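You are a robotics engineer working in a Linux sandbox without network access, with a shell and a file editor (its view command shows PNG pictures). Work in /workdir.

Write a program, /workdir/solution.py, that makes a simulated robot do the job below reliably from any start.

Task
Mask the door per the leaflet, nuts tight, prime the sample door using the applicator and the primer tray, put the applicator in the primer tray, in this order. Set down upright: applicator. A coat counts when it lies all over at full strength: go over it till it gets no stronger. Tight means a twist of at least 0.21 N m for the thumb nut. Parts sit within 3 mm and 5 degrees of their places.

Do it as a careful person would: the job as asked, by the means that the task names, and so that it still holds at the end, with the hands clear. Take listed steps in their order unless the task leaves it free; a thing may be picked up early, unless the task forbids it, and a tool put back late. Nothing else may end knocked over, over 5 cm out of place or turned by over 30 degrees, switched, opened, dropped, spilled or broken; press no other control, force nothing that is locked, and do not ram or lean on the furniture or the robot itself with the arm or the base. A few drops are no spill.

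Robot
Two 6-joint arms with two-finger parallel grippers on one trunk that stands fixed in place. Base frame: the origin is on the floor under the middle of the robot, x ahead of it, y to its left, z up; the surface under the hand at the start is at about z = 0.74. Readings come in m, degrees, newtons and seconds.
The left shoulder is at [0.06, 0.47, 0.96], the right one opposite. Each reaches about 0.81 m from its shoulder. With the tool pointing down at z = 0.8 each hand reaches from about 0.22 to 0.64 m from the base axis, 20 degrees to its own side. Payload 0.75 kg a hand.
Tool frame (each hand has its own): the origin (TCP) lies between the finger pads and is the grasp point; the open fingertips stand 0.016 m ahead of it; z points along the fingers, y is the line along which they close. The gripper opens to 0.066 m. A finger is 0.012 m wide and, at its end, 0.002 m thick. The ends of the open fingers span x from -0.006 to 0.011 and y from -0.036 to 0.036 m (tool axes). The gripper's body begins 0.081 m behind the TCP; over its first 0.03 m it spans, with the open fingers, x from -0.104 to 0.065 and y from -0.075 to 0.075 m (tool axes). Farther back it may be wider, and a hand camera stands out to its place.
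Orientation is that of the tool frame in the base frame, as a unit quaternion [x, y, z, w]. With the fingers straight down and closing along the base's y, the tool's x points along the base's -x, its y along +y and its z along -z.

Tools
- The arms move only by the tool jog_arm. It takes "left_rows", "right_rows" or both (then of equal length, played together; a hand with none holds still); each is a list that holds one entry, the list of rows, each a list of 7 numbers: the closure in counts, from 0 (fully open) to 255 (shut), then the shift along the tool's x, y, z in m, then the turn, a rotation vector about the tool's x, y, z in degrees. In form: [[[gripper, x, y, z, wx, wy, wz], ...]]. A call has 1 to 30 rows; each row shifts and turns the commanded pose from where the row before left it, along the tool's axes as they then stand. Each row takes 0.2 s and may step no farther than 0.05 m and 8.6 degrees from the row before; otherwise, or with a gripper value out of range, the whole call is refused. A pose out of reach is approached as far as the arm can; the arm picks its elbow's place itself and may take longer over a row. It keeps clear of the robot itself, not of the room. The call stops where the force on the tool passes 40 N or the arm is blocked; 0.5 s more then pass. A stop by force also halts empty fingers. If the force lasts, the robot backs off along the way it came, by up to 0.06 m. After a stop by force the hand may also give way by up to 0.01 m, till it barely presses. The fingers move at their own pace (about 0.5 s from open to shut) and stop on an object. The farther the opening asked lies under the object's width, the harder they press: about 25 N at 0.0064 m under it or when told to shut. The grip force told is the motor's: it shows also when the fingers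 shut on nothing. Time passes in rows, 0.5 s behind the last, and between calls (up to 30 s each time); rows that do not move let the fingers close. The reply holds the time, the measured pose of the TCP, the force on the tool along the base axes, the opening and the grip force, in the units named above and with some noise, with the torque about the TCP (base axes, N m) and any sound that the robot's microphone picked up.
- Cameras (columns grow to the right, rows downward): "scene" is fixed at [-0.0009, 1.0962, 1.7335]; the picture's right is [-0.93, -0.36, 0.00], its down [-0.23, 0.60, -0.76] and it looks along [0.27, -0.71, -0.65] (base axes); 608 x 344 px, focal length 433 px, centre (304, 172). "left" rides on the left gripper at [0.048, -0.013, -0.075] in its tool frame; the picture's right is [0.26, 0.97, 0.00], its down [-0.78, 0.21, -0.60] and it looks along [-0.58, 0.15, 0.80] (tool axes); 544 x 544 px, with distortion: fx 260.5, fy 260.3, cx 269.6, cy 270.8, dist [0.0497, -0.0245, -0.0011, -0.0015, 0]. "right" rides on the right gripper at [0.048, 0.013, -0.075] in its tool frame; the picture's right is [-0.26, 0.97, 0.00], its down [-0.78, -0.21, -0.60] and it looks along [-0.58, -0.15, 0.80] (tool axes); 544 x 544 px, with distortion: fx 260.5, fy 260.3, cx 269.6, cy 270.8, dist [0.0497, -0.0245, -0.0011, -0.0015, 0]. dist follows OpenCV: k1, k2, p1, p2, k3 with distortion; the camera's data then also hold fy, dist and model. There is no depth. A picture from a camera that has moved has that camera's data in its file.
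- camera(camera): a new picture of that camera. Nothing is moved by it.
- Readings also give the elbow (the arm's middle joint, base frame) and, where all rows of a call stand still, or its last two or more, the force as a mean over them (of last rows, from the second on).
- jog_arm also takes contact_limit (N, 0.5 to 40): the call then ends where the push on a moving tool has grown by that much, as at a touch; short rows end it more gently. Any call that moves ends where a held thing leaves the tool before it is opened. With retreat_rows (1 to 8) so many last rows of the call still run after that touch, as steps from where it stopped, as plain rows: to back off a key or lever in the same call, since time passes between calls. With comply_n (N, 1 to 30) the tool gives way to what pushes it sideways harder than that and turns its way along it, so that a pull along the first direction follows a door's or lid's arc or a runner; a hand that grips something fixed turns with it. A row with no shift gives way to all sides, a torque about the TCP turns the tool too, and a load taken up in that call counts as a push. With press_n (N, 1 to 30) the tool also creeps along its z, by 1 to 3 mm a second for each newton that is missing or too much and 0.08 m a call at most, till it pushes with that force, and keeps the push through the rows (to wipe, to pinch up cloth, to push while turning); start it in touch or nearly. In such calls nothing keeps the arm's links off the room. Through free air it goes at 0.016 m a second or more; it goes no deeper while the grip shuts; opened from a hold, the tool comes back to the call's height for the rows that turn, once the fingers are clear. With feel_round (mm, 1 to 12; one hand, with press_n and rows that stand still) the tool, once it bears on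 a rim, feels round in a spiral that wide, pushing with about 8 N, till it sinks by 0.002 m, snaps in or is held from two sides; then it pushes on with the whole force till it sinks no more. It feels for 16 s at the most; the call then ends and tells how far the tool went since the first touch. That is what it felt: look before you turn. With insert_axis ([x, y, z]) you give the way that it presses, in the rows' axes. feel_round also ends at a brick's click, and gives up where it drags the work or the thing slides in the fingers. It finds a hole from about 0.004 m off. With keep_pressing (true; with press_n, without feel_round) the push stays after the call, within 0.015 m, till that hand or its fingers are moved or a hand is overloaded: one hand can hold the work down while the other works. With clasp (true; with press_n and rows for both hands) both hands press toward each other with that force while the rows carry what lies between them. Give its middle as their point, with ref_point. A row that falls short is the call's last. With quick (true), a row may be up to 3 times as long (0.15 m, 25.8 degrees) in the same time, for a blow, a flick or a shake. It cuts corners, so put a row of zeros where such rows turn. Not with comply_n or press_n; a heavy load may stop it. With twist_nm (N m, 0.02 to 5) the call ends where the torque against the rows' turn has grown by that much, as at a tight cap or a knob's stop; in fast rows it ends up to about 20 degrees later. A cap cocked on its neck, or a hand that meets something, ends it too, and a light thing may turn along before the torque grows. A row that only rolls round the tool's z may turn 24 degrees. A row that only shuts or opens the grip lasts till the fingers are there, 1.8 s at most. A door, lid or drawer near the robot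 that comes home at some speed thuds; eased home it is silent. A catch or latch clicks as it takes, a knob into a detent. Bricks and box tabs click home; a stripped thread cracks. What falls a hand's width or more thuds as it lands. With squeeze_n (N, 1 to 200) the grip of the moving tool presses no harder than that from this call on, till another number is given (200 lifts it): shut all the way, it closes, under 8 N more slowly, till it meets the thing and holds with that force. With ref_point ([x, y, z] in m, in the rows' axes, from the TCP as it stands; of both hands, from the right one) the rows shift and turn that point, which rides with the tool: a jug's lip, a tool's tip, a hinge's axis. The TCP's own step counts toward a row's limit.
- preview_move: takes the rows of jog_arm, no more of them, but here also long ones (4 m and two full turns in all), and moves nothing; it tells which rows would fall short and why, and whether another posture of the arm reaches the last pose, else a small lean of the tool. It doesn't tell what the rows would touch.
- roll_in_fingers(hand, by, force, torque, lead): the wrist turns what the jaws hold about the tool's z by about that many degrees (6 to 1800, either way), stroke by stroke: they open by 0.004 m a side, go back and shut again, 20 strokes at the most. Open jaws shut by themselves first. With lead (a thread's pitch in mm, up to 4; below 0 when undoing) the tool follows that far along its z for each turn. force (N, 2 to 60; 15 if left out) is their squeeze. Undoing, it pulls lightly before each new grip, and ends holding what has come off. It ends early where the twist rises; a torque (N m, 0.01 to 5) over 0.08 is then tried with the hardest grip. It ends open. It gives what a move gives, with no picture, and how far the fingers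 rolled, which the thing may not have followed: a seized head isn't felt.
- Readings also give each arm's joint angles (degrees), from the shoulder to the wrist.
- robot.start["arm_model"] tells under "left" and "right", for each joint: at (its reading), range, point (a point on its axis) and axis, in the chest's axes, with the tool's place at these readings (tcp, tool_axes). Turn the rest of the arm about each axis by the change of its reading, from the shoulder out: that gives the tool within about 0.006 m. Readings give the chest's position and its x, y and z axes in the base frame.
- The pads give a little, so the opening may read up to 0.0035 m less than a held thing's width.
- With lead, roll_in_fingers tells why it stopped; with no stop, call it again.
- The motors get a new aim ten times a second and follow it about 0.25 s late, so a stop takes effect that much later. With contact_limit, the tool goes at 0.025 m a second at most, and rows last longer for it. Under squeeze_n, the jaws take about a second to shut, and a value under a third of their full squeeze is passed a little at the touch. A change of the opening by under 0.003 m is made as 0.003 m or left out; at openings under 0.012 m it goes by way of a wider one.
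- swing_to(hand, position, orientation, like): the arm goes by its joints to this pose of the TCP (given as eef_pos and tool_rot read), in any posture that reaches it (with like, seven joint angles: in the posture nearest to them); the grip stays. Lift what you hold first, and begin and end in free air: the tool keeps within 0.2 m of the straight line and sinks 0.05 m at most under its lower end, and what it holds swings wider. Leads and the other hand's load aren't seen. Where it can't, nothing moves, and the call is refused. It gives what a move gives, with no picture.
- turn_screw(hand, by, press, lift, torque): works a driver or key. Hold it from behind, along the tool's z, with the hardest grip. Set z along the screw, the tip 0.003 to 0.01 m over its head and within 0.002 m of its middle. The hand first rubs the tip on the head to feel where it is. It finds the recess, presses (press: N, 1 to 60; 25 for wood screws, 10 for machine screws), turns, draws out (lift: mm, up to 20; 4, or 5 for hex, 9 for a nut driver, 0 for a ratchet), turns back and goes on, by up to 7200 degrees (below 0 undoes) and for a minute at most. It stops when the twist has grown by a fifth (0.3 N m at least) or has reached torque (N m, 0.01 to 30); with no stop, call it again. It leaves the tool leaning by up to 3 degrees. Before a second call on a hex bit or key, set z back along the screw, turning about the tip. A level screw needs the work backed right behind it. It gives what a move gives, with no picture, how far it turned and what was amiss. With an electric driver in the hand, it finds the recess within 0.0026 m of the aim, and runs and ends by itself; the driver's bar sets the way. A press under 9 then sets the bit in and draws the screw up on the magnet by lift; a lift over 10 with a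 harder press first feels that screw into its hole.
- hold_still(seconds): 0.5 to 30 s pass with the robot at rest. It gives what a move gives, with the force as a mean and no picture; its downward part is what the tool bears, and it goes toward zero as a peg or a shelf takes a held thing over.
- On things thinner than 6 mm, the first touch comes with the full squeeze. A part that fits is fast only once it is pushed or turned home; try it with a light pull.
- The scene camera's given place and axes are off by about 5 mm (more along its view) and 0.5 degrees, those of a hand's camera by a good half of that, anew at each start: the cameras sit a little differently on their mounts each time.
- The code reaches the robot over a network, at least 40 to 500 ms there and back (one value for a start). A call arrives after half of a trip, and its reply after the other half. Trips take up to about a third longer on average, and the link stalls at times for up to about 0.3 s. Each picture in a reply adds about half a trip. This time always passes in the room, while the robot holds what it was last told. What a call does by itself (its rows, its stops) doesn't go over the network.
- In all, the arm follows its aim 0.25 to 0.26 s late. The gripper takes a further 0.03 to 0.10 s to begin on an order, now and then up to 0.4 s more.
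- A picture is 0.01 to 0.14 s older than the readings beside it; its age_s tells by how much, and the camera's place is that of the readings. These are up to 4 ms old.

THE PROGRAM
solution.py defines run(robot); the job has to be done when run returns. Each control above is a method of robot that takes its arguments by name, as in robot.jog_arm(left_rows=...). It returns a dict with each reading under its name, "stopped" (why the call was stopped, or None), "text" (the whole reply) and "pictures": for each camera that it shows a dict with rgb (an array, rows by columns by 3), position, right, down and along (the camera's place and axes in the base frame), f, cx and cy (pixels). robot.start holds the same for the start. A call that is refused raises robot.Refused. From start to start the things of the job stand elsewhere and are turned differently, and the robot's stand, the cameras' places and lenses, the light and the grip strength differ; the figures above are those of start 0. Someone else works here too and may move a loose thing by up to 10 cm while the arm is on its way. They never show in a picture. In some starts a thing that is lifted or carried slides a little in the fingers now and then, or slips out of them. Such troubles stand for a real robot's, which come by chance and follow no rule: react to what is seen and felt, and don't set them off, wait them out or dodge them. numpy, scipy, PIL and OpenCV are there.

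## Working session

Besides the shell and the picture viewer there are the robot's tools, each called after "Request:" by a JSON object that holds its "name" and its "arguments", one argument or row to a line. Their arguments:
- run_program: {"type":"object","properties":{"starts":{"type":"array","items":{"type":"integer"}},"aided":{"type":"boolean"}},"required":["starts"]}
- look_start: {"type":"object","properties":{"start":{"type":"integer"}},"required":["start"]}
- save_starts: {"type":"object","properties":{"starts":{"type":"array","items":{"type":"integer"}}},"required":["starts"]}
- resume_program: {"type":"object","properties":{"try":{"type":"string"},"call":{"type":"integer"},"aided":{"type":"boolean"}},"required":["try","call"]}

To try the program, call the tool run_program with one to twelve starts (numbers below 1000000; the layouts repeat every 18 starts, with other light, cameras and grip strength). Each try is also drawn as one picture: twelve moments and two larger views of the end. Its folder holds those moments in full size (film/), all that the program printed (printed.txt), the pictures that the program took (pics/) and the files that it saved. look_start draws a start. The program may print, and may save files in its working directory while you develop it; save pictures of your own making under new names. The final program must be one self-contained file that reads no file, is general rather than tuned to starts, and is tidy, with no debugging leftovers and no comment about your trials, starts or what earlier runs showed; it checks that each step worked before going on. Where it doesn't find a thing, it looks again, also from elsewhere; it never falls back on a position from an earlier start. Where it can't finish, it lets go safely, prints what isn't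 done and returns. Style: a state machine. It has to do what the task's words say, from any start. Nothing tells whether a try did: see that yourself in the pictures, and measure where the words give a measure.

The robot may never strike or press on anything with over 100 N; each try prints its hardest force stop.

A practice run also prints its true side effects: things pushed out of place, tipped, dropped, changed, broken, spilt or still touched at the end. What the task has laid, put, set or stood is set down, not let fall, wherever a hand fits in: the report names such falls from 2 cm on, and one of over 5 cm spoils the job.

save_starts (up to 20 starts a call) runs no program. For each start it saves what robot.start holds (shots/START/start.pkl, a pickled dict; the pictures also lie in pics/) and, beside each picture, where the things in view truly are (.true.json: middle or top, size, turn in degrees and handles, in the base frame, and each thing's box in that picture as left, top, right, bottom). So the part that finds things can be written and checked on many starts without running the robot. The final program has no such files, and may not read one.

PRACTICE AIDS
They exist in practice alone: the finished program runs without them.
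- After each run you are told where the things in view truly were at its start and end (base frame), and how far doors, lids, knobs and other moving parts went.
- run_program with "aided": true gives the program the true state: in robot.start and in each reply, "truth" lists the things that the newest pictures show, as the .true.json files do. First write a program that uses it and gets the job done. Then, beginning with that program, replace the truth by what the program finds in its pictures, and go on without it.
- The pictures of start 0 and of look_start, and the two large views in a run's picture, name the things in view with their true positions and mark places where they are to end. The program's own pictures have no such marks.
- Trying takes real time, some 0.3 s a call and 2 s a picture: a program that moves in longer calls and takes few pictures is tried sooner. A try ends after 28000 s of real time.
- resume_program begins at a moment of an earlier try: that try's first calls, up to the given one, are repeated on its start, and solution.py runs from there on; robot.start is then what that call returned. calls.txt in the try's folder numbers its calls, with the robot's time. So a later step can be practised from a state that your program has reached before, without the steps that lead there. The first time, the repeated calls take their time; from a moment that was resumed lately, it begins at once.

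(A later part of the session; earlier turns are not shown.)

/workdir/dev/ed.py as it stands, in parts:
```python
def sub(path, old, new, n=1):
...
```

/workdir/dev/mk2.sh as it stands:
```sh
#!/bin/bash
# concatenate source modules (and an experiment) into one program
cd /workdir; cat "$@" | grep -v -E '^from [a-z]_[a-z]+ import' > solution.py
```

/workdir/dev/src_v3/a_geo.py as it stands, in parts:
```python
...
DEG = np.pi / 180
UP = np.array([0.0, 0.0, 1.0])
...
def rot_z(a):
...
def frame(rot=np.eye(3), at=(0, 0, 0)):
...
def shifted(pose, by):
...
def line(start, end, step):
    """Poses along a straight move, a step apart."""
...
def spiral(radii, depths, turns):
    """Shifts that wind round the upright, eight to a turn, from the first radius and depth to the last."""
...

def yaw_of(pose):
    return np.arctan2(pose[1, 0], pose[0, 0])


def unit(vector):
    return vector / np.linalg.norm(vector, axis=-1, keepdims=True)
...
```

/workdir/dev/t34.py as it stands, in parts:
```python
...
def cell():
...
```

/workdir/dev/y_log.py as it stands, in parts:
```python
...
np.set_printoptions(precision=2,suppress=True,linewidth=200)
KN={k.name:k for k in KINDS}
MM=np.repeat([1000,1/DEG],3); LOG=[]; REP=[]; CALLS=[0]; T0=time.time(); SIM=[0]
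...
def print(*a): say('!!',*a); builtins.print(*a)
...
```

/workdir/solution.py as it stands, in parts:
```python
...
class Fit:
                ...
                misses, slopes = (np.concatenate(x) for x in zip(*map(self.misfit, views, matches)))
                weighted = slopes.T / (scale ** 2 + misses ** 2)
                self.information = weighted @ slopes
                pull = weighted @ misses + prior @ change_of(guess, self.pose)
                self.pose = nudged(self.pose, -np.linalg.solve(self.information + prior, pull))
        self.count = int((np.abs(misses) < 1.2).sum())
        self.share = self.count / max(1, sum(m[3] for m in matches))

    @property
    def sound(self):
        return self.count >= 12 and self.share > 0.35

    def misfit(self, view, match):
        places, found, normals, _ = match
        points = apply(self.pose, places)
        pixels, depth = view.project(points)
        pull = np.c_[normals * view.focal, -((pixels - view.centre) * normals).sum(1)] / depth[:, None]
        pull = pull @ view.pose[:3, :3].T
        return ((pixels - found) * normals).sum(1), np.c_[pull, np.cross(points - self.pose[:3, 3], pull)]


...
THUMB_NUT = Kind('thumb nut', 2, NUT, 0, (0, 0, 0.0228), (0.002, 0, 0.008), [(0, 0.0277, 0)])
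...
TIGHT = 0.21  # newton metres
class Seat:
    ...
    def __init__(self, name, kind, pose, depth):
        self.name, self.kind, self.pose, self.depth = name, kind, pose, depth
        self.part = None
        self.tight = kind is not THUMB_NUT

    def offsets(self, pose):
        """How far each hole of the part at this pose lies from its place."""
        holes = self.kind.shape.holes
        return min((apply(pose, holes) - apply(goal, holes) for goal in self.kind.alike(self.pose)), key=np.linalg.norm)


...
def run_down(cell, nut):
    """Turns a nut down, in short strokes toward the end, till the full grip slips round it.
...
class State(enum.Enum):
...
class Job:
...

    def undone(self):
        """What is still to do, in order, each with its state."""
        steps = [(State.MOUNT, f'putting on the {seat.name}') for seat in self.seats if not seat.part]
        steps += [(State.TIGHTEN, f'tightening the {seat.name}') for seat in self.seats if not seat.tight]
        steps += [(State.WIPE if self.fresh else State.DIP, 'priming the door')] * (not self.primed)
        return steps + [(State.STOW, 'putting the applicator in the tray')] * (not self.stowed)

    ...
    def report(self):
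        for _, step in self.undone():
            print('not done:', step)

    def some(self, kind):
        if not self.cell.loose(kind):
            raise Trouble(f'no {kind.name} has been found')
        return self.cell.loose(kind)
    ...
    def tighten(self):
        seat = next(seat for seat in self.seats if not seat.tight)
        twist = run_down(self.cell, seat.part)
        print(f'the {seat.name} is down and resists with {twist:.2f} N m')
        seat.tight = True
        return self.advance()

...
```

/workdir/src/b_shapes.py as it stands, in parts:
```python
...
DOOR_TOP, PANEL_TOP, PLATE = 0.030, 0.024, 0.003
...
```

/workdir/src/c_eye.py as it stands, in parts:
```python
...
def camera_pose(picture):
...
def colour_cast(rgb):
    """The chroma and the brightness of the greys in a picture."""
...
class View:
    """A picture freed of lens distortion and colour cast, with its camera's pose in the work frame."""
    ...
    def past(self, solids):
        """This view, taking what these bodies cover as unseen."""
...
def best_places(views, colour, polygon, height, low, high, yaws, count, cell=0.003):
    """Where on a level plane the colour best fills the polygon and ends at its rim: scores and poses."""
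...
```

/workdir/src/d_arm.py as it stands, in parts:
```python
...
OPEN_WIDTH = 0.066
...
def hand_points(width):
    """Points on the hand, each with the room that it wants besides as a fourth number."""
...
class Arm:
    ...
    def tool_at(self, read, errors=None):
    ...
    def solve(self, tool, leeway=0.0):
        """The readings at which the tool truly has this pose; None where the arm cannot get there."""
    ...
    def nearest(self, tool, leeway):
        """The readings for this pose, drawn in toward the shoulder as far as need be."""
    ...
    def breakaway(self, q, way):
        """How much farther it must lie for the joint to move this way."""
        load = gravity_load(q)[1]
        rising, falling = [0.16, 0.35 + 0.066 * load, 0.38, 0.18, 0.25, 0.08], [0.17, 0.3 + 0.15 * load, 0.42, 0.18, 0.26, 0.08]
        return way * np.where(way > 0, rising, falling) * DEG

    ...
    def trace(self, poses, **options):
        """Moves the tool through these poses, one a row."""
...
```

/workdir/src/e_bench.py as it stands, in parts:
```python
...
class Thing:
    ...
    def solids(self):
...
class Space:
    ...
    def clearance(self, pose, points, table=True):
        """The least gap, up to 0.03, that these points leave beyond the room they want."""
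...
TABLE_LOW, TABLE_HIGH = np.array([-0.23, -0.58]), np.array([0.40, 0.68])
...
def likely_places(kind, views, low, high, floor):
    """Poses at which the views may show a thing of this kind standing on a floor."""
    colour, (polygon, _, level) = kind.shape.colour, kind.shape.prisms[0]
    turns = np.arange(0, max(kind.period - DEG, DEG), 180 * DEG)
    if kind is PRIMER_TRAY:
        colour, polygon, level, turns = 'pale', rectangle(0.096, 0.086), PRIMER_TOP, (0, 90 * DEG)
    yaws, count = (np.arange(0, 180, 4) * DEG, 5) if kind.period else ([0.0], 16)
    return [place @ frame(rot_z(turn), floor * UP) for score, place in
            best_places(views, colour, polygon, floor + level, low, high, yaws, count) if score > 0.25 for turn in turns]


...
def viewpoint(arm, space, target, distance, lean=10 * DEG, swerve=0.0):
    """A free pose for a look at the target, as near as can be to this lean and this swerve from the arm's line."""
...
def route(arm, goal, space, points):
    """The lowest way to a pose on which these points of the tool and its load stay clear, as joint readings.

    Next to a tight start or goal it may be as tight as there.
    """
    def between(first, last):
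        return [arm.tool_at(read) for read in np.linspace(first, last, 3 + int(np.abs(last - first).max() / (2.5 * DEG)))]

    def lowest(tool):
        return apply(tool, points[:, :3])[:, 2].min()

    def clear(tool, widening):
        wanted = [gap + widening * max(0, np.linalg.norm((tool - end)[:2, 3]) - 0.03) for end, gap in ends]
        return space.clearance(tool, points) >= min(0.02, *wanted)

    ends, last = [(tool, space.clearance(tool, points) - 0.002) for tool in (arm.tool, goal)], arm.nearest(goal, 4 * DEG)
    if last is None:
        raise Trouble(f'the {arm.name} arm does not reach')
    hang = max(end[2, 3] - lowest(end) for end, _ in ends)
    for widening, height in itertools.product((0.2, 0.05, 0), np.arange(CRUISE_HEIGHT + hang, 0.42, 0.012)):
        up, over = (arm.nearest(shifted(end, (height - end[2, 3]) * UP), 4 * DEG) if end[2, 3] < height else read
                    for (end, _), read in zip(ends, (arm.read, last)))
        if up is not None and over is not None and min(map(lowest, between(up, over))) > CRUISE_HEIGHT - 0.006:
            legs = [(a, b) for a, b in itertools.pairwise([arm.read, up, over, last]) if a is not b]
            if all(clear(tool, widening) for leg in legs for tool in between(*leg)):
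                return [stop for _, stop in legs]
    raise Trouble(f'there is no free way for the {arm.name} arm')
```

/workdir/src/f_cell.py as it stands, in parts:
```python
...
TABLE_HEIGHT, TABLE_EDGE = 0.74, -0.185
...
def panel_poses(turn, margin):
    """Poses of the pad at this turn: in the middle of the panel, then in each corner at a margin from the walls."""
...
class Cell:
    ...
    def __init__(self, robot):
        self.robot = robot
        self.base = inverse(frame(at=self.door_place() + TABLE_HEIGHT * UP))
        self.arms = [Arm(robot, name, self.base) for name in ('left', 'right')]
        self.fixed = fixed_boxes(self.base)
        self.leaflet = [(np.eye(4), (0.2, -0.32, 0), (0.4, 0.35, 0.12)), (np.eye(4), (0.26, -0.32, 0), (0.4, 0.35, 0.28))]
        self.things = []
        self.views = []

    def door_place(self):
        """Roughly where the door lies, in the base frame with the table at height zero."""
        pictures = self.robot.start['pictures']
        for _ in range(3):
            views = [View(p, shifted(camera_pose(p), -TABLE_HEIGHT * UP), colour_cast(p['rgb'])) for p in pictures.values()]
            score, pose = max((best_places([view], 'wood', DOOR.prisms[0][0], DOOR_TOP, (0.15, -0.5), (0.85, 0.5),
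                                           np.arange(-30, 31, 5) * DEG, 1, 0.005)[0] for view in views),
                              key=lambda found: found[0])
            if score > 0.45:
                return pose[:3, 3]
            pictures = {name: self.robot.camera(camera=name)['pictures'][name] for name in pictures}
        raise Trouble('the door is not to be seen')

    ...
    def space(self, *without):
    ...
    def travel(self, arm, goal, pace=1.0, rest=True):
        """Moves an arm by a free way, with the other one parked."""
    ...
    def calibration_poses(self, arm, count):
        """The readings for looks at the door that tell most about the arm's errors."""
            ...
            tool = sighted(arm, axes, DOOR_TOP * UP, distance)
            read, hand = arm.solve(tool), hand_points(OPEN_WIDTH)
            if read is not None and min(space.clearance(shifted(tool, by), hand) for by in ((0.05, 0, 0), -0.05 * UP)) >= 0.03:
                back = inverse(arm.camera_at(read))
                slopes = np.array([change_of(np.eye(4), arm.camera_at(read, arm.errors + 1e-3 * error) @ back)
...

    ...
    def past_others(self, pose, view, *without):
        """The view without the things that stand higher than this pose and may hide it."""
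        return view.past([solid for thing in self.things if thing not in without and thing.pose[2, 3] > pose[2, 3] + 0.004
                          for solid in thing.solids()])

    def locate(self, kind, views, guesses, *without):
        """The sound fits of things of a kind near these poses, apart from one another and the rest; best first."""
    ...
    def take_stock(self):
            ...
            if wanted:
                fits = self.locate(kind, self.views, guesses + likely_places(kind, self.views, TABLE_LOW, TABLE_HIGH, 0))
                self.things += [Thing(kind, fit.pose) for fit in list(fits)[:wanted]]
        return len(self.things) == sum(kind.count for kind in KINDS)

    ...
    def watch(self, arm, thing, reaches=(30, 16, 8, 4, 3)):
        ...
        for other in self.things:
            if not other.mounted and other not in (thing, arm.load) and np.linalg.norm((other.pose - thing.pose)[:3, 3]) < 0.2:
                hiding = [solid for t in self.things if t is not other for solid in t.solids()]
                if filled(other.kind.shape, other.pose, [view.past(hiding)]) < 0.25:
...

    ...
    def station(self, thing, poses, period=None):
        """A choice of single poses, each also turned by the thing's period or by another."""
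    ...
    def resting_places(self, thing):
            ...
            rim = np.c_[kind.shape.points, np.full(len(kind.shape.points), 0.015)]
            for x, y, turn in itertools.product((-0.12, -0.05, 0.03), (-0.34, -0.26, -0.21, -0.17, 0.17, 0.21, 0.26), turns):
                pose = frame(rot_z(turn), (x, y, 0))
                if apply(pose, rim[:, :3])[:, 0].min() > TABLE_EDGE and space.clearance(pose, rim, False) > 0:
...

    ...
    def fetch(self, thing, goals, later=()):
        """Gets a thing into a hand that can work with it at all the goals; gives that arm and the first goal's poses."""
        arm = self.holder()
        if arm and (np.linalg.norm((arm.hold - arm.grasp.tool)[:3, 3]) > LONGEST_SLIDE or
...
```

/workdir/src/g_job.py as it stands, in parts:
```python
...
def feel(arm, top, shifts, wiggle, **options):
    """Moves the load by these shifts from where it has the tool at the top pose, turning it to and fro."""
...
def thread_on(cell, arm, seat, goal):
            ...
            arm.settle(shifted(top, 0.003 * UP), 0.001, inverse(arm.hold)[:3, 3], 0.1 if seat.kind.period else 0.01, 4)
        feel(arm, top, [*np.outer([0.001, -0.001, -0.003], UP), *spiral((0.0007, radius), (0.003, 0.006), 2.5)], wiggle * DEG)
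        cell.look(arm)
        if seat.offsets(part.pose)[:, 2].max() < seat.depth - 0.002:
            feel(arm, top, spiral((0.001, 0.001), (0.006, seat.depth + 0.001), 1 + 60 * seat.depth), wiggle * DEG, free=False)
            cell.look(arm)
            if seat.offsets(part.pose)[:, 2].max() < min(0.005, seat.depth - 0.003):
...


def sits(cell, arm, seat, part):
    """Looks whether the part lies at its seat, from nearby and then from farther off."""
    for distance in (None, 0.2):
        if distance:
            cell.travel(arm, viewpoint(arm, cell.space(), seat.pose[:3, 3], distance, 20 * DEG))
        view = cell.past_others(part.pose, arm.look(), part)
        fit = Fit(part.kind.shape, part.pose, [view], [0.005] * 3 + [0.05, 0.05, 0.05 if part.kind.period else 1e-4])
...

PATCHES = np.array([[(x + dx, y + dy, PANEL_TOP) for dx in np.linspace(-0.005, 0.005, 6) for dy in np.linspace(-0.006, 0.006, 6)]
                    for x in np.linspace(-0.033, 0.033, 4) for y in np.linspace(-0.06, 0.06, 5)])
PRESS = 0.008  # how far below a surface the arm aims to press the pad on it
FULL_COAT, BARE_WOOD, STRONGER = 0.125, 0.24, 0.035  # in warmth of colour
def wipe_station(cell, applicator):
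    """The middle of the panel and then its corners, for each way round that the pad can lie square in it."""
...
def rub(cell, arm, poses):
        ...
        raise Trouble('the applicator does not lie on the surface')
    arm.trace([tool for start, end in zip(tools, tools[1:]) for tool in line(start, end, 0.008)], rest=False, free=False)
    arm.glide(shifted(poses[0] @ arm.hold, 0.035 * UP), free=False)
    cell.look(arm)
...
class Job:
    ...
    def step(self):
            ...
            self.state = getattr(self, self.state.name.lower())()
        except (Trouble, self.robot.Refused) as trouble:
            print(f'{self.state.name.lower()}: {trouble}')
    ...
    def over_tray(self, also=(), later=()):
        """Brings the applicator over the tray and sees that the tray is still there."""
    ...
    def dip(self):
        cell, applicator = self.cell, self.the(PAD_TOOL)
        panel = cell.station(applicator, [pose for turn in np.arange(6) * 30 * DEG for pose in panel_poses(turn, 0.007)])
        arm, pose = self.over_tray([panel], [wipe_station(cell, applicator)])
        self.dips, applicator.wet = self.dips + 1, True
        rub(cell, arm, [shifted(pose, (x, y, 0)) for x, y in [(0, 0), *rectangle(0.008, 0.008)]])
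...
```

```bash
cd /workdir && sed -n '/ 14[0-9] /,/ 17[5-9] /p' runs/028_start61/out.txt | cut -c1-200 | head -30; echo; grep -n -B8 -A8 STOP runs/028_start72/out.txt | cut -c1-200; echo; grep -n -B6 -A6 STOP runs/028_start77/out.txt | cut -c1-200
```

```text
  84   sits True [ 1.17 -0.53  0.78  1.17 -0.56  0.48] 144 0.92 -1.00
  84 == MOUNT real 242 cpu 39 sim 188
  84 take end shield right lean 21 head 0 at [  -5.05 -183.14    1.11] 0
  87   check end shield [ 1.01 -0.67 -0.99 -0.08  0.08  0.06] 144 0.94 1.00
  89   check end shield [ 0.76  0.1   0.02 -0.16 -0.08 -0.  ] 92 0.89 1.00
  92   hold [ 0.66  0.37 -0.6   0.17 -0.06 -0.25] True 59 0.84 -1.00 w 0.013 at [  -3.41 -183.27   30.67]
  92   miss [-0.27 -0.27  2.13  0.51 -0.11  0.11] grip 33.2
  94   hold [-0.13  0.01  0.1  -0.08  0.03  0.  ] True 59 0.87 -1.00 w 0.013 at [  -0.98 -100.13   62.82]
  96   hold [-0.27  0.    0.06 -0.05 -0.04  0.02] True 57 0.84 -1.00 w 0.013 at [   2.66 -104.     47.17]
 100   hold [-0.44  0.06  0.17 -0.54  0.39  0.16] True 60 0.88 -1.00 w 0.013 at [   1.87 -100.24   39.53]
 102   hold [ 0.94  0.02 -0.43  0.05  0.06  0.06] True 57 0.83 -1.00 w 0.013 at [   1.   -100.09   30.99]
 102   release at [   1.   -100.09   30.99]
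 106   sits True [ 0.32  0.02  0.75  0.32 -0.05  0.04] 144 0.94 -1.00
 106 == MOUNT real 278 cpu 41 sim 238
 106 take side shield left lean 14 head 0 at [ 45.4  291.26  -0.56] -5
 109   check side shield [-0.11 -0.07  1.47  0.05 -0.26  0.17] 161 0.91 1.00
 111   check side shield [-0.14  0.37 -0.17  0.03  0.01 -0.01] 85 0.80 1.00
 115   hold [ 0.16 -1.04 -0.19  0.12  0.05  0.15] True 48 0.86 -1.00 w 0.013 at [ 44.8  291.62  29.33]
 115   miss [ 0.32 -0.15 -0.47 -0.22 -0.1  -0.07] grip 33.1
 117   hold [ 0.08 -0.11 -0.05  0.02 -0.06  0.08] True 48 0.79 -1.00 w 0.013 at [83.95  1.25 66.43]
 119   hold [-0.22  0.    0.11 -0.06  0.02  0.02] True 48 0.80 -1.00 w 0.013 at [82.44 -0.39 51.35]
 122   hold [ 0.03  0.    0.1  -0.14 -0.    0.05] True 52 0.87 -1.00 w 0.013 at [82.98  0.61 40.2 ]
 124   hold [ 0.15  0.08 -0.08 -0.59  0.03  0.14] True 47 0.82 -1.00 w 0.013 at [83.84 -0.35 30.76]
 124   release at [83.84 -0.35 30.76]
 128   sits True [ 0.15 -0.06  1.36  0.3  -0.06  1.55  0.44 -0.06  1.74] 164 0.92 -1.00
 128 == MOUNT real 315 cpu 42 sim 289
 128 take side shield left lean -7 head 0 at [ 53.64 452.91  -0.96] -8
 130   check side shield [-0.17 -0.42  2.35 -0.43  0.4   0.05] 173 0.97 1.00
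 132   check side shield [-0.31  0.33 -0.19 -0.49  0.12  0.01] 116 0.93 1.00
 136   hold [-0.1   0.62 -0.36 -0.64 -0.02  0.01] True 60 0.92 -1.00 w 0.013 at [ 52.13 453.39  30.44]

41- 129 take side shield right lean -42 head 0 at [ 1.81  1.34 49.53] -90
42- 132   check side shield [-0.28 -1.76 -0.69 -0.05  0.07 -0.02] 184 0.94 0.99
43- 134   check side shield [ 0.02  0.01  0.01  0.02 -0.    0.01] 97 0.97 1.00
44- 138   hold [ 0.31  0.45  0.22 -0.6   0.43 -0.41] True 85 0.96 -1.00 w 0.013 at [ 0.56 -0.78 72.18]
45- 138   miss [ 0.58 -0.21  0.5  -0.62 -0.63 -0.65] grip 33.4
46- 140   hold [ 0.   -0.04  0.02 -0.23 -0.07 -0.18] True 85 0.96 -1.00 w 0.013 at [83.71  0.37 67.22]
47- 142   hold [ 0.01 -0.01 -0.02 -0.07 -0.02 -0.01] True 85 0.96 -1.00 w 0.013 at [85.    0.82 58.38]
48- 146   unsettled [-1.27 -0.02 -3.66 -0.61 -0.01  0.14]
49: 147 STOP stopped in row 10 (right hand): the force on the tool passed its limit at 40 N (the readings are from after the stop); the command [[-13.0, -5.7, -3.0]]
50- 148   hold [ 0.11  0.03  0.02  0.05 -0.06 -0.02] True 84 0.94 -1.00 w 0.013 at [82.27 -0.23 39.44]
51- 150   hold [ 0.18  0.28 -0.3  -0.23 -0.33 -0.34] True 86 0.96 -1.00 w 0.013 at [82.43  0.83 30.67]
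52- 150   release at [82.43  0.83 30.67]
53- 154   sits True [-0.49  0.84  0.18 -0.39  0.84  0.69 -0.29  0.84  1.21] 161 0.89 -1.00
54- 154 == MOUNT real 357 cpu 45 sim 349
55- 154 take side shield left lean -28 head 0 at [-50.38 479.84   0.19] 103
56- 158   check side shield [-0.78  0.18  0.58 -0.19  0.34 -0.09] 203 1.00 0.99
57- 160   check side shield [ 0.26  0.02 -0.08 -0.09  0.22  0.03] 131 0.96 1.00

96- 243   check thumb nut [-1.88  0.15  0.28 -0.06  0.01  0.  ] 48 0.98 1.00
97- 245   check thumb nut [ 0.27 -0.56  0.48 -0.01  0.12  0.  ] 35 0.67 1.00
98- 249   hold [-0.31  0.2   0.53  0.    0.5  -0.17] True 28 0.78 -1.00 w 0.026 at [-144.98 -429.55   30.03]
99- 249   miss [-0.58  0.25  0.31 -0.09 -0.21  0.12] grip 32.7
100- 252   hold [ 1.05 -0.32  2.34  0.55 -0.41 -0.66] True 33 0.92 -1.00 w 0.026 at [-109.26    0.53   65.99]
101- 254   hold [ 0.04 -0.05 -0.08  0.06 -0.12 -0.22] True 32 0.89 -1.00 w 0.026 at [-110.93    0.06   54.02]
102: 258 STOP stopped in row 18 (right hand): the force on the tool passed its limit at 40 N (the readings are from after the stop); the command [[3.2, 7.7, 0.4]]
103- 259   hold [ 0.34 -0.01 -0.14 -0.02  1.43 -0.16] True 32 0.89 -1.00 w 0.026 at [-107.58    0.8    44.88]
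104- 261   hold [-0.02 -0.01  0.03 -0.07 -0.05 -0.1 ] True 31 0.86 -1.00 w 0.026 at [-107.33    1.26   44.87]
105- 261   release at [-107.33    1.26   44.87]
106- 265   sits True [ 0.86  1.71 -0.21] 46 0.94 -1.00
107- 265 == TIGHTEN real 597 cpu 74 sim 645
108- 265   strokes left 0 74 -136
```

View /workdir/runs/028_start72/film.png

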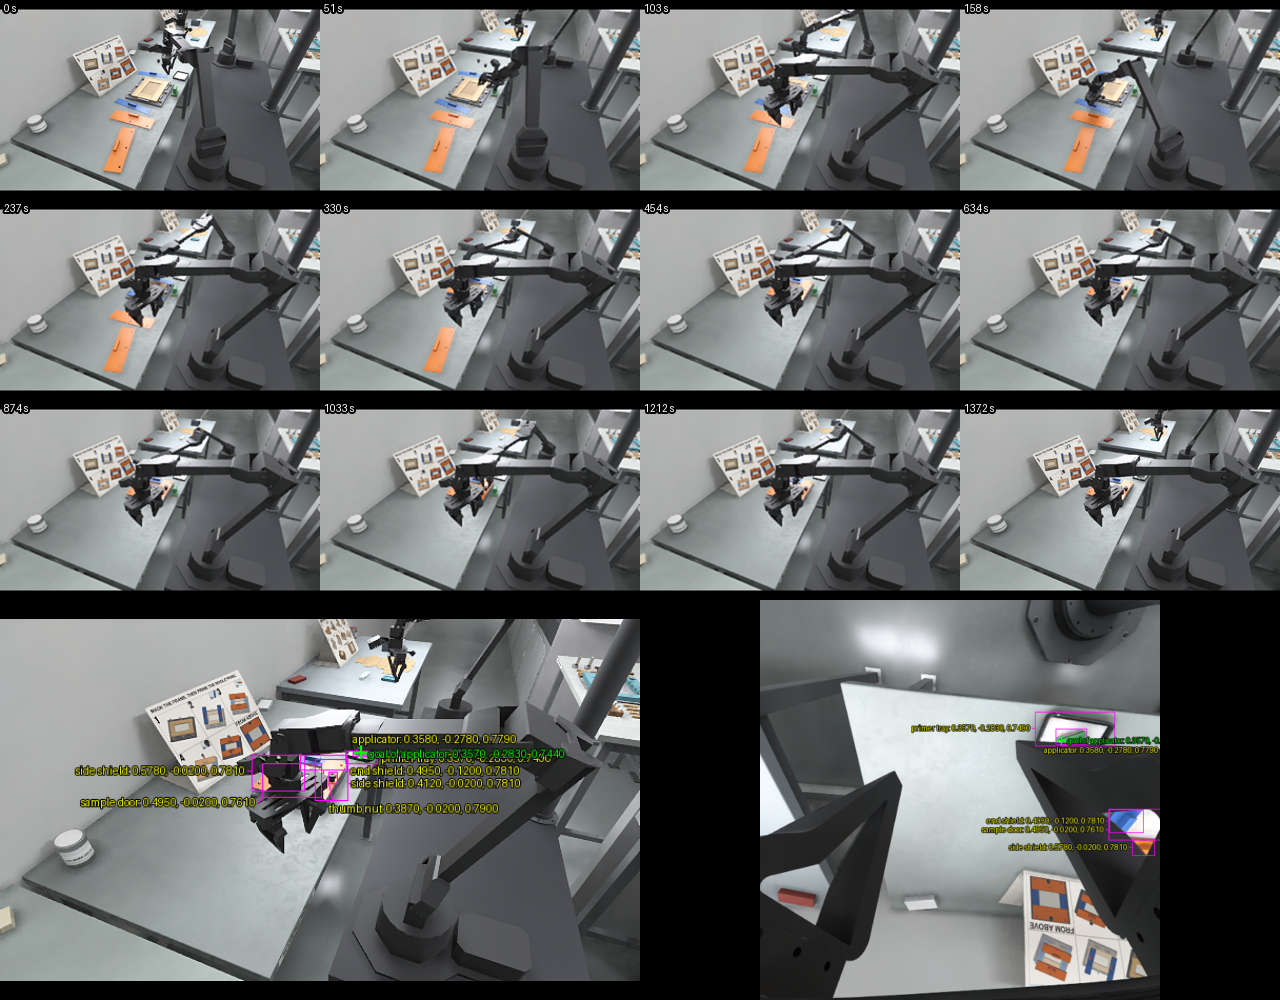

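```bash
cd /workdir && cp -r src dev/src_v4 && cat dev/ed.py && awk 'length>120{print FILENAME":"FNR": "length}' src/*.py && python - <<'E'
import ast,re,glob,collections
src=''.join(open(f).read() for f in sorted(glob.glob('/workdir/src/[a-g]_*.py')))
t=ast.parse(src)
defs=set()
for n in ast.walk(t):
    if isinstance(n,(ast.FunctionDef,ast.ClassDef)): defs.add(n.name)
    if isinstance(n,ast.Name) and isinstance(n.ctx,ast.Store): defs.add(n.id)
    if isinstance(n,ast.Attribute) and isinstance(n.ctx,ast.Store): defs.add(n.attr)
    if isinstance(n,ast.arg): defs.add(n.arg)
use=collections.Counter()
for n in ast.walk(t):
    if isinstance(n,ast.Name) and isinstance(n.ctx,ast.Load): use[n.id]+=1
    if isinstance(n,ast.Attribute) and isinstance(n.ctx,ast.Load): use[n.attr]+=1
print(sorted(d for d in defs if not use[d]))
# unused locals
for f in ast.walk(t):
    if isinstance(f,ast.FunctionDef):
        st={n.id for n in ast.walk(f) if isinstance(n,ast.Name) and isinstance(n.ctx,ast.Store)}|{a.arg for a in f.args.args}
        ld={n.id for n in ast.walk(f) if isinstance(n,ast.Name) and isinstance(n.ctx,ast.Load)}
        if st-ld-{'_','self'}: print(f.name,st-ld-{'_','self'})
E
```

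```text
def sub(path, old, new, n=1):
    s=open(path).read(); assert s.count(old)>=1,(path,old)
    if n==1: assert s.count(old)==1,(path,old,s.count(old))
    open(path,'w').write(s.replace(old,new))
def between(path,start,end,new):
    s=open(path).read(); assert s.count(start)==1,(path,start,s.count(start)); a=s.index(start); b=s.index(end,a) if end else len(s)
    open(path,'w').write(s[:a]+new+s[b:])
A,B,C,D,E,F,G=['/workdir/src/%s.py'%n for n in 'a_geo b_shapes c_eye d_arm e_bench f_cell g_job'.split()]
Y='/workdir/dev/y_log.py'
src/d_arm.py:155: 128
src/e_bench.py:128: 121
src/e_bench.py:233: 122
src/e_bench.py:242: 121
src/f_cell.py:24: 122
src/f_cell.py:32: 124
src/f_cell.py:81: 127
src/f_cell.py:122: 122
src/f_cell.py:145: 121
src/f_cell.py:187: 127
src/f_cell.py:248: 125
src/f_cell.py:280: 121
src/g_job.py:52: 126
src/g_job.py:55: 126
src/g_job.py:161: 129
src/g_job.py:179: 121
src/g_job.py:354: 121
['_', '__init__', 'dip', 'finish', 'give_up', 'recover', 'stow', 'survey', 'tighten', 'wipe', 'yaw_of']
```

```bash
cd /workdir && grep -l "not in the fingers\|missed" runs/*/printed.txt; grep -h "not in the fingers\|missed\|left the\|leaves" runs/*/out.txt runs/*/printed.txt | sort | uniq -c | head; du -sh runs; df -h /workdir | tail -1
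```

```text
runs/026_start20/printed.txt
      1   98 !! mount: the fingers have missed the end shield
      1  127 !! mount: the fingers have missed the end shield
      1  141 !! mount: the left arm was stopped: stopped in row 5 (left hand): the held thing left the tool; the commanded pose is now the measured one
      1  141 STOP stopped in row 5 (left hand): the held thing left the tool; the commanded pose is now the measured one [[0.4, -1.0, -0.8]]
      2 mount: the fingers have missed the end shield
      1 mount: the left arm was stopped: stopped in row 5 (left hand): the held thing left the tool; the commanded pose is now the measured one
3.6G	runs
/dev/vda        252G  5.1G   77G   7% /
```

```bash
cd /workdir && sed -n 1,45p runs/026_start20/out.txt | cut -c1-220; grep -l "held thing left" runs/*/out.txt
```

```text
   0 == CALIBRATE real 0 cpu 1 sim 0
  64 == SURVEY real 140 cpu 23 sim 124
  64 stock missing [] side  -11 495 -2 29 | side  -9 290 -3 -1 | end s -46 -186 0 10 | end s 31 190 0 178 | appli -115 -303 0 23 | prime 90 -316 -1 90 | thumb -10 -434 0 0 | thumb 272 -301 0 0
  64 == MOUNT real 193 cpu 37 sim 124
  64 take end shield left lean -7 head 0 at [ 31.36 190.47  -0.53] -2
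  67   check end shield [-0.14 -0.47  0.5   0.03  0.18  0.2 ] 155 1.00 1.00
  69   check end shield GONE 0 0.00 0.66
  69 !! mount: the end shield is not where it was
  69 == RECOVER real 1054 cpu 90 sim 150
  71 == SURVEY real 1058 cpu 90 sim 157
  92   check side shield [ 0.21 -0.54  0.41 -0.43  0.54 -0.12] 763 0.83 1.00
  92   check side shield [-0.56 -0.7   1.04 -0.63  0.86  0.64] 588 0.83 1.00
  92   check end shield [-0.45  0.43 -2.61 -0.08 -0.25  0.05] 455 0.96 1.00
  92   check end shield [ -6.74 -11.79  -0.61  -0.6   -0.36  -0.13] 332 0.58 0.88
  92   check applicator [-0.    1.03 -0.46  0.23  0.08  0.23] 145 0.94 0.99
  92   check primer tray [ 0.16  0.16 -0.71  0.26  0.11  0.14] 685 0.69 0.98
  92   check thumb nut [-0.23  0.62 -0.64 -0.01  0.11  0.  ] 129 0.91 1.00
  92   check thumb nut [ 0.11  0.43 -0.5   0.06  0.    0.  ] 169 0.81 1.00
  92 stock missing [] side  -11 494 -2 29 | side  -10 289 -2 0 | end s -47 -186 -1 10 | end s 24 178 0 -1 | appli -115 -302 0 23 | prime 90 -316 -2 90 | thumb -10 -433 0 0 | thumb 272 -300 0 0
  92 == MOUNT real 1114 cpu 94 sim 205
  92 take end shield left lean -7 head 0 at [ 24.48 178.21  -0.63] -2
  95   check end shield [-0.46  0.17  0.86  0.02  0.26  0.03] 87 0.56 0.84
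  97   check end shield [-0.   -0.16 -0.02  0.    0.08 -0.02] 47 0.45 0.86
  98 !! mount: the fingers have missed the end shield
  98 == RECOVER real 1136 cpu 95 sim 235
 100 == SURVEY real 1140 cpu 95 sim 242
 121   check side shield [-0.12 -0.13 -0.19 -0.09  0.02  0.08] 735 0.83 1.00
 121   check side shield [ 0.14  0.2  -0.49  0.35 -0.13 -0.09] 700 0.87 1.00
 121   check end shield [ 0.09 -0.06  0.63 -0.14 -0.11 -0.01] 466 0.97 1.00
 121   check end shield [-11.29   0.36  -0.45  -0.27  -0.1    0.09] 348 0.49 0.87
 121   check applicator [ 0.32  0.27 -0.82  0.13  0.07 -0.02] 66 0.99 0.99
 121   check primer tray [-0.1   0.49  0.16  0.06  0.22 -0.05] 682 0.69 0.98
 121   check thumb nut [-0.27 -0.09 -0.21  0.03 -0.08 -0.  ] 128 0.91 1.00
 121   check thumb nut [-0.39  0.34 -0.5   0.02 -0.04  0.  ] 135 0.87 1.00
 121 stock missing [] side  -11 494 -2 29 | side  -10 290 -2 0 | end s -47 -186 -1 10 | end s 12 178 0 -1 | appli -114 -302 0 23 | prime 90 -316 -1 90 | thumb -10 -433 0 0 | thumb 272 -300 0 0
 121 == MOUNT real 1177 cpu 99 sim 282
 121 take end shield left lean -7 head 0 at [ 12.73 178.58  -0.24] -2
 124   check end shield [ 0.12  0.23  0.37  0.01  0.15 -0.05] 96 0.62 0.88
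 126   check end shield [ 0.06  0.15  0.08  0.    0.05 -0.  ] 51 0.49 0.89
 127 !! mount: the fingers have missed the end shield
 127 == RECOVER real 1190 cpu 100 sim 300
 129 == SURVEY real 1194 cpu 100 sim 306
 150   check side shield [ 0.02 -0.1  -0.13 -0.12  0.06  0.  ] 732 0.83 1.00
 150   check side shield [-0.18 -0.18  0.13  0.22 -0.07 -0.  ] 660 0.81 1.00
 150   check end shield [-1.13 -0.26 -0.36 -0.1  -0.24  0.04] 439 0.91 1.00
runs/025_start14/out.txt
```

```bash
cd /workdir && cat > dev/e41.py <<'E'
import sys; sys.path.insert(0,'/workdir/dev')
from ed import *
sub(A,'''def yaw_of(pose):
    return np.arctan2(pose[1, 0], pose[0, 0])


''','')
sub(Y,'KN={k.name','def yaw_of(pose): return np.arctan2(pose[1,0],pose[0,0])\nKN={k.name')
sub(D,'''        rising, falling = [0.16, 0.35 + 0.066 * load, 0.38, 0.18, 0.25, 0.08], [0.17, 0.3 + 0.15 * load, 0.42, 0.18, 0.26, 0.08]
''','''        rising = [0.16, 0.35 + 0.066 * load, 0.38, 0.18, 0.25, 0.08]
        falling = [0.17, 0.3 + 0.15 * load, 0.42, 0.18, 0.26, 0.08]
''')
sub(E,'''    return [place @ frame(rot_z(turn), floor * UP) for score, place in
            best_places(views, colour, polygon, floor + level, low, high, yaws, count) if score > 0.25 for turn in turns]
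''','''    places = best_places(views, colour, polygon, floor + level, low, high, yaws, count)
    return [place @ frame(rot_z(turn), floor * UP) for score, place in places if score > 0.25 for turn in turns]
''')
sub(E,'''        return [arm.tool_at(read) for read in np.linspace(first, last, 3 + int(np.abs(last - first).max() / (2.5 * DEG)))]
''','''        count = 3 + int(np.abs(last - first).max() / (2.5 * DEG))
        return [arm.tool_at(read) for read in np.linspace(first, last, count)]
''')
sub(E,'''    ends, last = [(tool, space.clearance(tool, points) - 0.002) for tool in (arm.tool, goal)], arm.nearest(goal, 4 * DEG)
''','''    ends = [(tool, space.clearance(tool, points) - 0.002) for tool in (arm.tool, goal)]
    last = arm.nearest(goal, 4 * DEG)
''')
sub(F,'''        self.leaflet = [(np.eye(4), (0.2, -0.32, 0), (0.4, 0.35, 0.12)), (np.eye(4), (0.26, -0.32, 0), (0.4, 0.35, 0.28))]
''','''        self.leaflet = [(np.eye(4), (0.2, -0.32, 0), (0.4, 0.35, 0.12)),  # ample room for it till it has been seen
                        (np.eye(4), (0.26, -0.32, 0), (0.4, 0.35, 0.28))]
''')
sub(F,'''            views = [View(p, shifted(camera_pose(p), -TABLE_HEIGHT * UP), colour_cast(p['rgb'])) for p in pictures.values()]
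''','''            views = [View(picture, shifted(camera_pose(picture), -TABLE_HEIGHT * UP), colour_cast(picture['rgb']))
                     for picture in pictures.values()]
''')
sub(F,'''            read, hand = arm.solve(tool), hand_points(OPEN_WIDTH)
            if read is not None and min(space.clearance(shifted(tool, by), hand) for by in ((0.05, 0, 0), -0.05 * UP)) >= 0.03:
''','''            read, strays = arm.solve(tool), [shifted(tool, by) for by in ((0.05, 0, 0), -0.05 * UP)]
            if read is not None and min(space.clearance(stray, hand_points(OPEN_WIDTH)) for stray in strays) >= 0.03:
''')
sub(F,'''        return view.past([solid for thing in self.things if thing not in without and thing.pose[2, 3] > pose[2, 3] + 0.004
                          for solid in thing.solids()])
''','''        higher = [thing for thing in self.things if thing not in without and thing.pose[2, 3] > pose[2, 3] + 0.004]
        return view.past([solid for thing in higher for solid in thing.solids()])
''')
sub(F,'''                fits = self.locate(kind, self.views, guesses + likely_places(kind, self.views, TABLE_LOW, TABLE_HIGH, 0))
                self.things += [Thing(kind, fit.pose) for fit in list(fits)[:wanted]]
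''','''                guesses += likely_places(kind, self.views, TABLE_LOW, TABLE_HIGH, 0)
                self.things += [Thing(kind, fit.pose) for fit in list(self.locate(kind, self.views, guesses))[:wanted]]
''')
sub(F,'''            if not other.mounted and other not in (thing, arm.load) and np.linalg.norm((other.pose - thing.pose)[:3, 3]) < 0.2:
''','''            near = np.linalg.norm((other.pose - thing.pose)[:3, 3]) < 0.2
            if near and not other.mounted and other not in (thing, arm.load):
''')
sub(F,'''            for x, y, turn in itertools.product((-0.12, -0.05, 0.03), (-0.34, -0.26, -0.21, -0.17, 0.17, 0.21, 0.26), turns):
''','''            beside = (-0.34, -0.26, -0.21, -0.17, 0.17, 0.21, 0.26)
            for x, y, turn in itertools.product((-0.12, -0.05, 0.03), beside, turns):
''')
sub(F,'''        """Gets a thing into a hand that can work with it at all the goals; gives that arm and the first goal's poses."""
''','''        """Gets a thing into a hand that can work with it at all goals; gives that arm and the first goal's poses."""
''')
sub(G,'''        feel(arm, top, [*np.outer([0.001, -0.001, -0.003], UP), *spiral((0.0007, radius), (0.003, 0.006), 2.5)], wiggle * DEG)
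''','''        seeking = [*np.outer([0.001, -0.001, -0.003], UP), *spiral((0.0007, radius), (0.003, 0.006), 2.5)]
        feel(arm, top, seeking, wiggle * DEG)
''')
sub(G,'''            feel(arm, top, spiral((0.001, 0.001), (0.006, seat.depth + 0.001), 1 + 60 * seat.depth), wiggle * DEG, free=False)
''','''            sinking = spiral((0.001, 0.001), (0.006, seat.depth + 0.001), 1 + 60 * seat.depth)
            feel(arm, top, sinking, wiggle * DEG, free=False)
''')
sub(G,'''PATCHES = np.array([[(x + dx, y + dy, PANEL_TOP) for dx in np.linspace(-0.005, 0.005, 6) for dy in np.linspace(-0.006, 0.006, 6)]
                    for x in np.linspace(-0.033, 0.033, 4) for y in np.linspace(-0.06, 0.06, 5)])
''','''PATCH = np.array([(x, y, 0) for x in np.linspace(-0.005, 0.005, 6) for y in np.linspace(-0.006, 0.006, 6)])
PATCHES = np.array([PATCH + (x, y, PANEL_TOP)
                    for x in np.linspace(-0.033, 0.033, 4) for y in np.linspace(-0.06, 0.06, 5)])
''')
sub(G,'''    arm.trace([tool for start, end in zip(tools, tools[1:]) for tool in line(start, end, 0.008)], rest=False, free=False)
''','''    arm.trace([tool for leg in itertools.pairwise(tools) for tool in line(*leg, 0.008)], rest=False, free=False)
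''')
sub(G,'''        panel = cell.station(applicator, [pose for turn in np.arange(6) * 30 * DEG for pose in panel_poses(turn, 0.007)])
        arm, pose = self.over_tray([panel], [wipe_station(cell, applicator)])
''','''        on_panel = [pose for turn in np.arange(6) * 30 * DEG for pose in panel_poses(turn, 0.007)]
        arm, pose = self.over_tray([cell.station(applicator, on_panel)], [wipe_station(cell, applicator)])
''')
# a viewpoint may not exist
sub(G,'''    for distance in (None, 0.2):
        if distance:
            cell.travel(arm, viewpoint(arm, cell.space(), seat.pose[:3, 3], distance, 20 * DEG))
''','''    for distance in (None, 0.2, 0.26):
        tool = distance and viewpoint(arm, cell.space(), seat.pose[:3, 3], distance, 20 * DEG)
        if tool is not None:
            cell.travel(arm, tool)
''')
sub(G,"except (Trouble, self.robot.Refused) as trouble:","except (Trouble, self.robot.Refused, np.linalg.LinAlgError) as trouble:")
E
python dev/e41.py && awk 'length>120{print FILENAME":"FNR": "length}' src/*.py; for d in runs/028_*; do echo -n "$d: "; awk '/== TIGHTEN/{if(n)printf "%d/%d ",low,n; n=0;low=0} /stroke z/{n++; if($4+0<38.5)low++} END{printf "%d/%d\n",low,n}' $d/out.txt; done; grep "stroke z" runs/028_start58/out.txt | cut -c1-120
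```

```text
runs/028_start53: 13/33 11/19
runs/028_start55: 12/21 10/17
runs/028_start57: 8/31 6/14
runs/028_start58: 11/23 9/18
runs/028_start61: 7/23 11/19
runs/028_start63: 20/35 11/19
runs/028_start64: 18/32 11/19
runs/028_start68: 9/21 9/17
runs/028_start69: 12/21 10/18
runs/028_start72: 15/47 9/18
runs/028_start74: 11/20 11/19
runs/028_start77: 10/18 10/18
 207   stroke z 44.3 38 0.83 -1.00 turn 149 drift [ 1.12  1.69 -0.57] twist -0.009 w 0.027
 211   stroke z 43.5 45 0.98 -1.00 turn 150 drift [ 1.1   1.63 -0.24] twist 0.088 w 0.027
 215   stroke z 43.0 42 0.91 -1.00 turn 149 drift [ 0.1   0.45 -0.28] twist 0.021 w 0.027
 218   stroke z 42.5 43 0.93 -1.00 turn 150 drift [-1.15 -1.1  -0.59] twist -0.018 w 0.027
 221   stroke z 42.4 39 0.85 -1.00 turn 150 drift [-0.49 -0.16 -0.4 ] twist 0.049 w 0.026
 224   stroke z 41.5 39 0.85 -1.00 turn 149 drift [ 1.57  1.72 -0.54] twist 0.064 w 0.026
 227   stroke z 41.0 39 0.85 -1.00 turn 149 drift [ 0.31  0.44 -0.47] twist -0.019 w 0.026
 230   stroke z 40.5 43 0.93 -1.00 turn 150 drift [-0.59  1.2  -0.46] twist 0.024 w 0.026
 233   stroke z 40.4 37 0.79 -1.00 turn 150 drift [-0.32  0.27 -0.88] twist 0.014 w 0.026
 236   stroke z 39.7 37 0.80 -1.00 turn 149 drift [ 0.3   0.81 -0.79] twist 0.16 w 0.026
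 239   stroke z 39.1 38 0.81 -1.00 turn 149 drift [ 0.33  1.59 -0.54] twist 0.041 w 0.026
 242   stroke z 38.6 37 0.84 -1.00 turn 150 drift [ 0.02  2.21 -0.78] twist 0.007 w 0.026
 245   stroke z 38.1 36 0.82 -1.00 turn 149 drift [-0.45  1.65 -0.62] twist 0.014 w 0.026
 250   stroke z 37.1 44 0.96 -1.00 turn 119 drift [ 0.52 -0.1   0.61] twist 0.013 w 0.027
 253   stroke z 36.9 46 0.98 -1.00 turn 38 drift [ 0.56  0.66 -0.46] twist -0.061 w 0.027
 256   stroke z 36.7 43 0.91 -1.00 turn 49 drift [ 0.51  1.05 -0.48] twist 0.184 w 0.027
 259   stroke z 36.2 45 0.96 -1.00 turn 43 drift [ 0.92 -0.44 -0.12] twist 0.198 w 0.027
 262   stroke z 36.0 46 0.98 -1.00 turn 36 drift [ 0.57  0.77 -0.12] twist 0.274 w 0.027
 265   stroke z 36.4 45 0.94 -1.00 turn 49 drift [-0.24  2.96  0.03] twist 0.086 w 0.026
 268   stroke z 36.1 45 0.96 -1.00 turn 43 drift [ 0.32  1.85 -0.76] twist 0.212 w 0.027
 271   stroke z 36.2 44 0.96 -1.00 turn 36 drift [ 0.1   0.49 -0.33] twist 0.319 w 0.027
 274   stroke z 36.3 45 0.98 -1.00 turn 49 drift [-0.12  0.41 -0.46] twist 0.068 w 0.026
 277   stroke z 36.3 46 0.98 -1.00 turn 43 drift [-0.63  1.58 -0.45] twist 0.235 w 0.027
 285   stroke z 44.2 42 0.98 -1.00 turn -150 drift [ 0.79  0.91 -0.82] twist 0.127 w 0.027
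 289   stroke z 43.4 39 0.93 -1.00 turn -150 drift [-0.03  0.36 -0.79] twist 0.11 w 0.027
 293   stroke z 42.7 40 0.93 -1.00 turn -151 drift [ 0.93  0.6  -0.77] twist 0.048 w 0.027
 297   stroke z 41.7 37 0.93 -1.00 turn -150 drift [-0.5   1.07 -0.73] twist 0.089 w 0.027
 301   stroke z 40.7 37 0.93 -1.00 turn -151 drift [ 0.49  1.6  -0.43] twist 0.138 w 0.027
 306   stroke z 40.2 38 0.88 -1.00 turn -151 drift [ 0.39  1.01 -0.73] twist 0.099 w 0.027
 310   stroke z 39.5 40 0.95 -1.00 turn -150 drift [ 0.16 -0.59 -0.47] twist 0.089 w 0.027
 314   stroke z 38.7 38 0.88 -1.00 turn -151 drift [-0.21 -0.53 -0.36] twist 0.149 w 0.027
 318   stroke z 38.5 40 0.95 -1.00 turn -150 drift [ 1.06  1.14 -0.29] twist 0.14 w 0.027
 321   stroke z 37.2 35 0.83 -1.00 turn 147 drift [-0.37  1.06 -0.59] twist 0.121 w 0.027
 325   stroke z 37.0 38 0.93 -1.00 turn 37 drift [ 0.64  1.1  -0.25] twist -0.029 w 0.027
 328   stroke z 36.8 36 0.88 -1.00 turn 49 drift [ 0.78  0.59 -0.54] twist 0.079 w 0.026
 331   stroke z 36.5 38 0.88 -1.00 turn 43 drift [ 1.61  1.43 -0.05] twist 0.109 w 0.027
 334   stroke z 36.6 39 0.95 -1.00 turn 36 drift [ 0.79  0.9  -0.08] twist 0.431 w 0.026
 337   stroke z 36.6 39 0.91 -1.00 turn 49 drift [ 0.84  0.16 -0.31] twist 0.31 w 0.027
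 340   stroke z 36.4 39 0.91 -1.00 turn 43 drift [-0.44  2.94 -0.07] twist 0.31 w 0.026
 343   stroke z 36.2 37 0.90 -1.00 turn 37 drift [0.21 1.71 0.03] twist 0.11 w 0.026
 346   stroke z 36.0 36 0.86 -1.00 turn 47 drift [ 0.45  3.51 -0.05] twist 0.63 w 0.026
```

```bash
cd /workdir && cat > dev/e42.py <<'E'
import sys; sys.path.insert(0,'/workdir/dev')
from ed import *
sub(G,'''        self.part = None
        self.tight = kind is not THUMB_NUT
''','''        self.part = None
        self.twists = []  # felt at the end of each go at tightening
''')
sub(G,'''    def offsets(self, pose):
''','''    @property
    def loose(self):
        return self.kind is THUMB_NUT and max(self.twists, default=0) < TIGHT

    def offsets(self, pose):
''')
sub(G,'''        steps += [(State.TIGHTEN, f'tightening the {seat.name}') for seat in self.seats if not seat.tight]
''','''        steps += [(State.TIGHTEN, f'tightening the {seat.name}') for seat in self.to_tighten()]
''')
sub(G,'''    def undone(self):
''','''    def to_tighten(self):
        return [seat for seat in self.seats if seat.loose and len(seat.twists) < 2]

    def undone(self):
''')
sub(G,'''            print('not done:', step)
''','''            print('not done:', step)
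        for seat in self.seats:
            if seat.loose and seat.twists:
                print(f'not confirmed: that the {seat.name} is tight')
''')
sub(G,'''        seat = next(seat for seat in self.seats if not seat.tight)
        twist = run_down(self.cell, seat.part)
        print(f'the {seat.name} is down and resists with {twist:.2f} N m')
        seat.tight = True
''','''        seat = self.to_tighten()[0]
        seat.twists.append(run_down(self.cell, seat.part))
        print(f'the {seat.name} is down and resists with {seat.twists[-1]:.2f} N m')
''')
E
python dev/e42.py && dev/mk2.sh src/[a-g]_*.py && python -c "
import ast;ast.parse(open('solution.py').read())" && grep -n "tight\b" solution.py | head; sed -n 155,175p solution.py
```

```text
949:    Next to a tight start or goal it may be as tight as there.
1566:                print(f'not confirmed: that the {seat.name} is tight')
    carried = np.array([[7.8, 6.9, 7.8]] * 2 + [[0, 6.9, 7.8]] + [[0, 0, 7.8]] * 3)
    lever = carried @ centres - carried.sum(1)[:, None] * points
    return lever[:, 0] * axes[:, 1] - lever[:, 1] * axes[:, 0]


# ---------------------------------------------------------------- shapes

def rectangle(length, width, x=0.0, y=0.0):
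    return np.array([(-1, -1), (1, -1), (1, 1), (-1, 1)]) * (length / 2, width / 2) + (x, y)


def rounded(length, width, radius):
    turns = (np.arange(4)[:, None] + [0, 0.5, 1] + 2) * np.pi / 2
    arcs = radius * np.stack([np.cos(turns), np.sin(turns)], -1)
    return (rectangle(length - 2 * radius, width - 2 * radius)[:, None] + arcs).reshape(-1, 2)


def circle(diameter, x=0.0, y=0.0, corners=20):
    a = np.arange(corners) * 2 * np.pi / corners
    return np.c_[np.cos(a), np.sin(a)] * diameter / 2 + (x, y)
```

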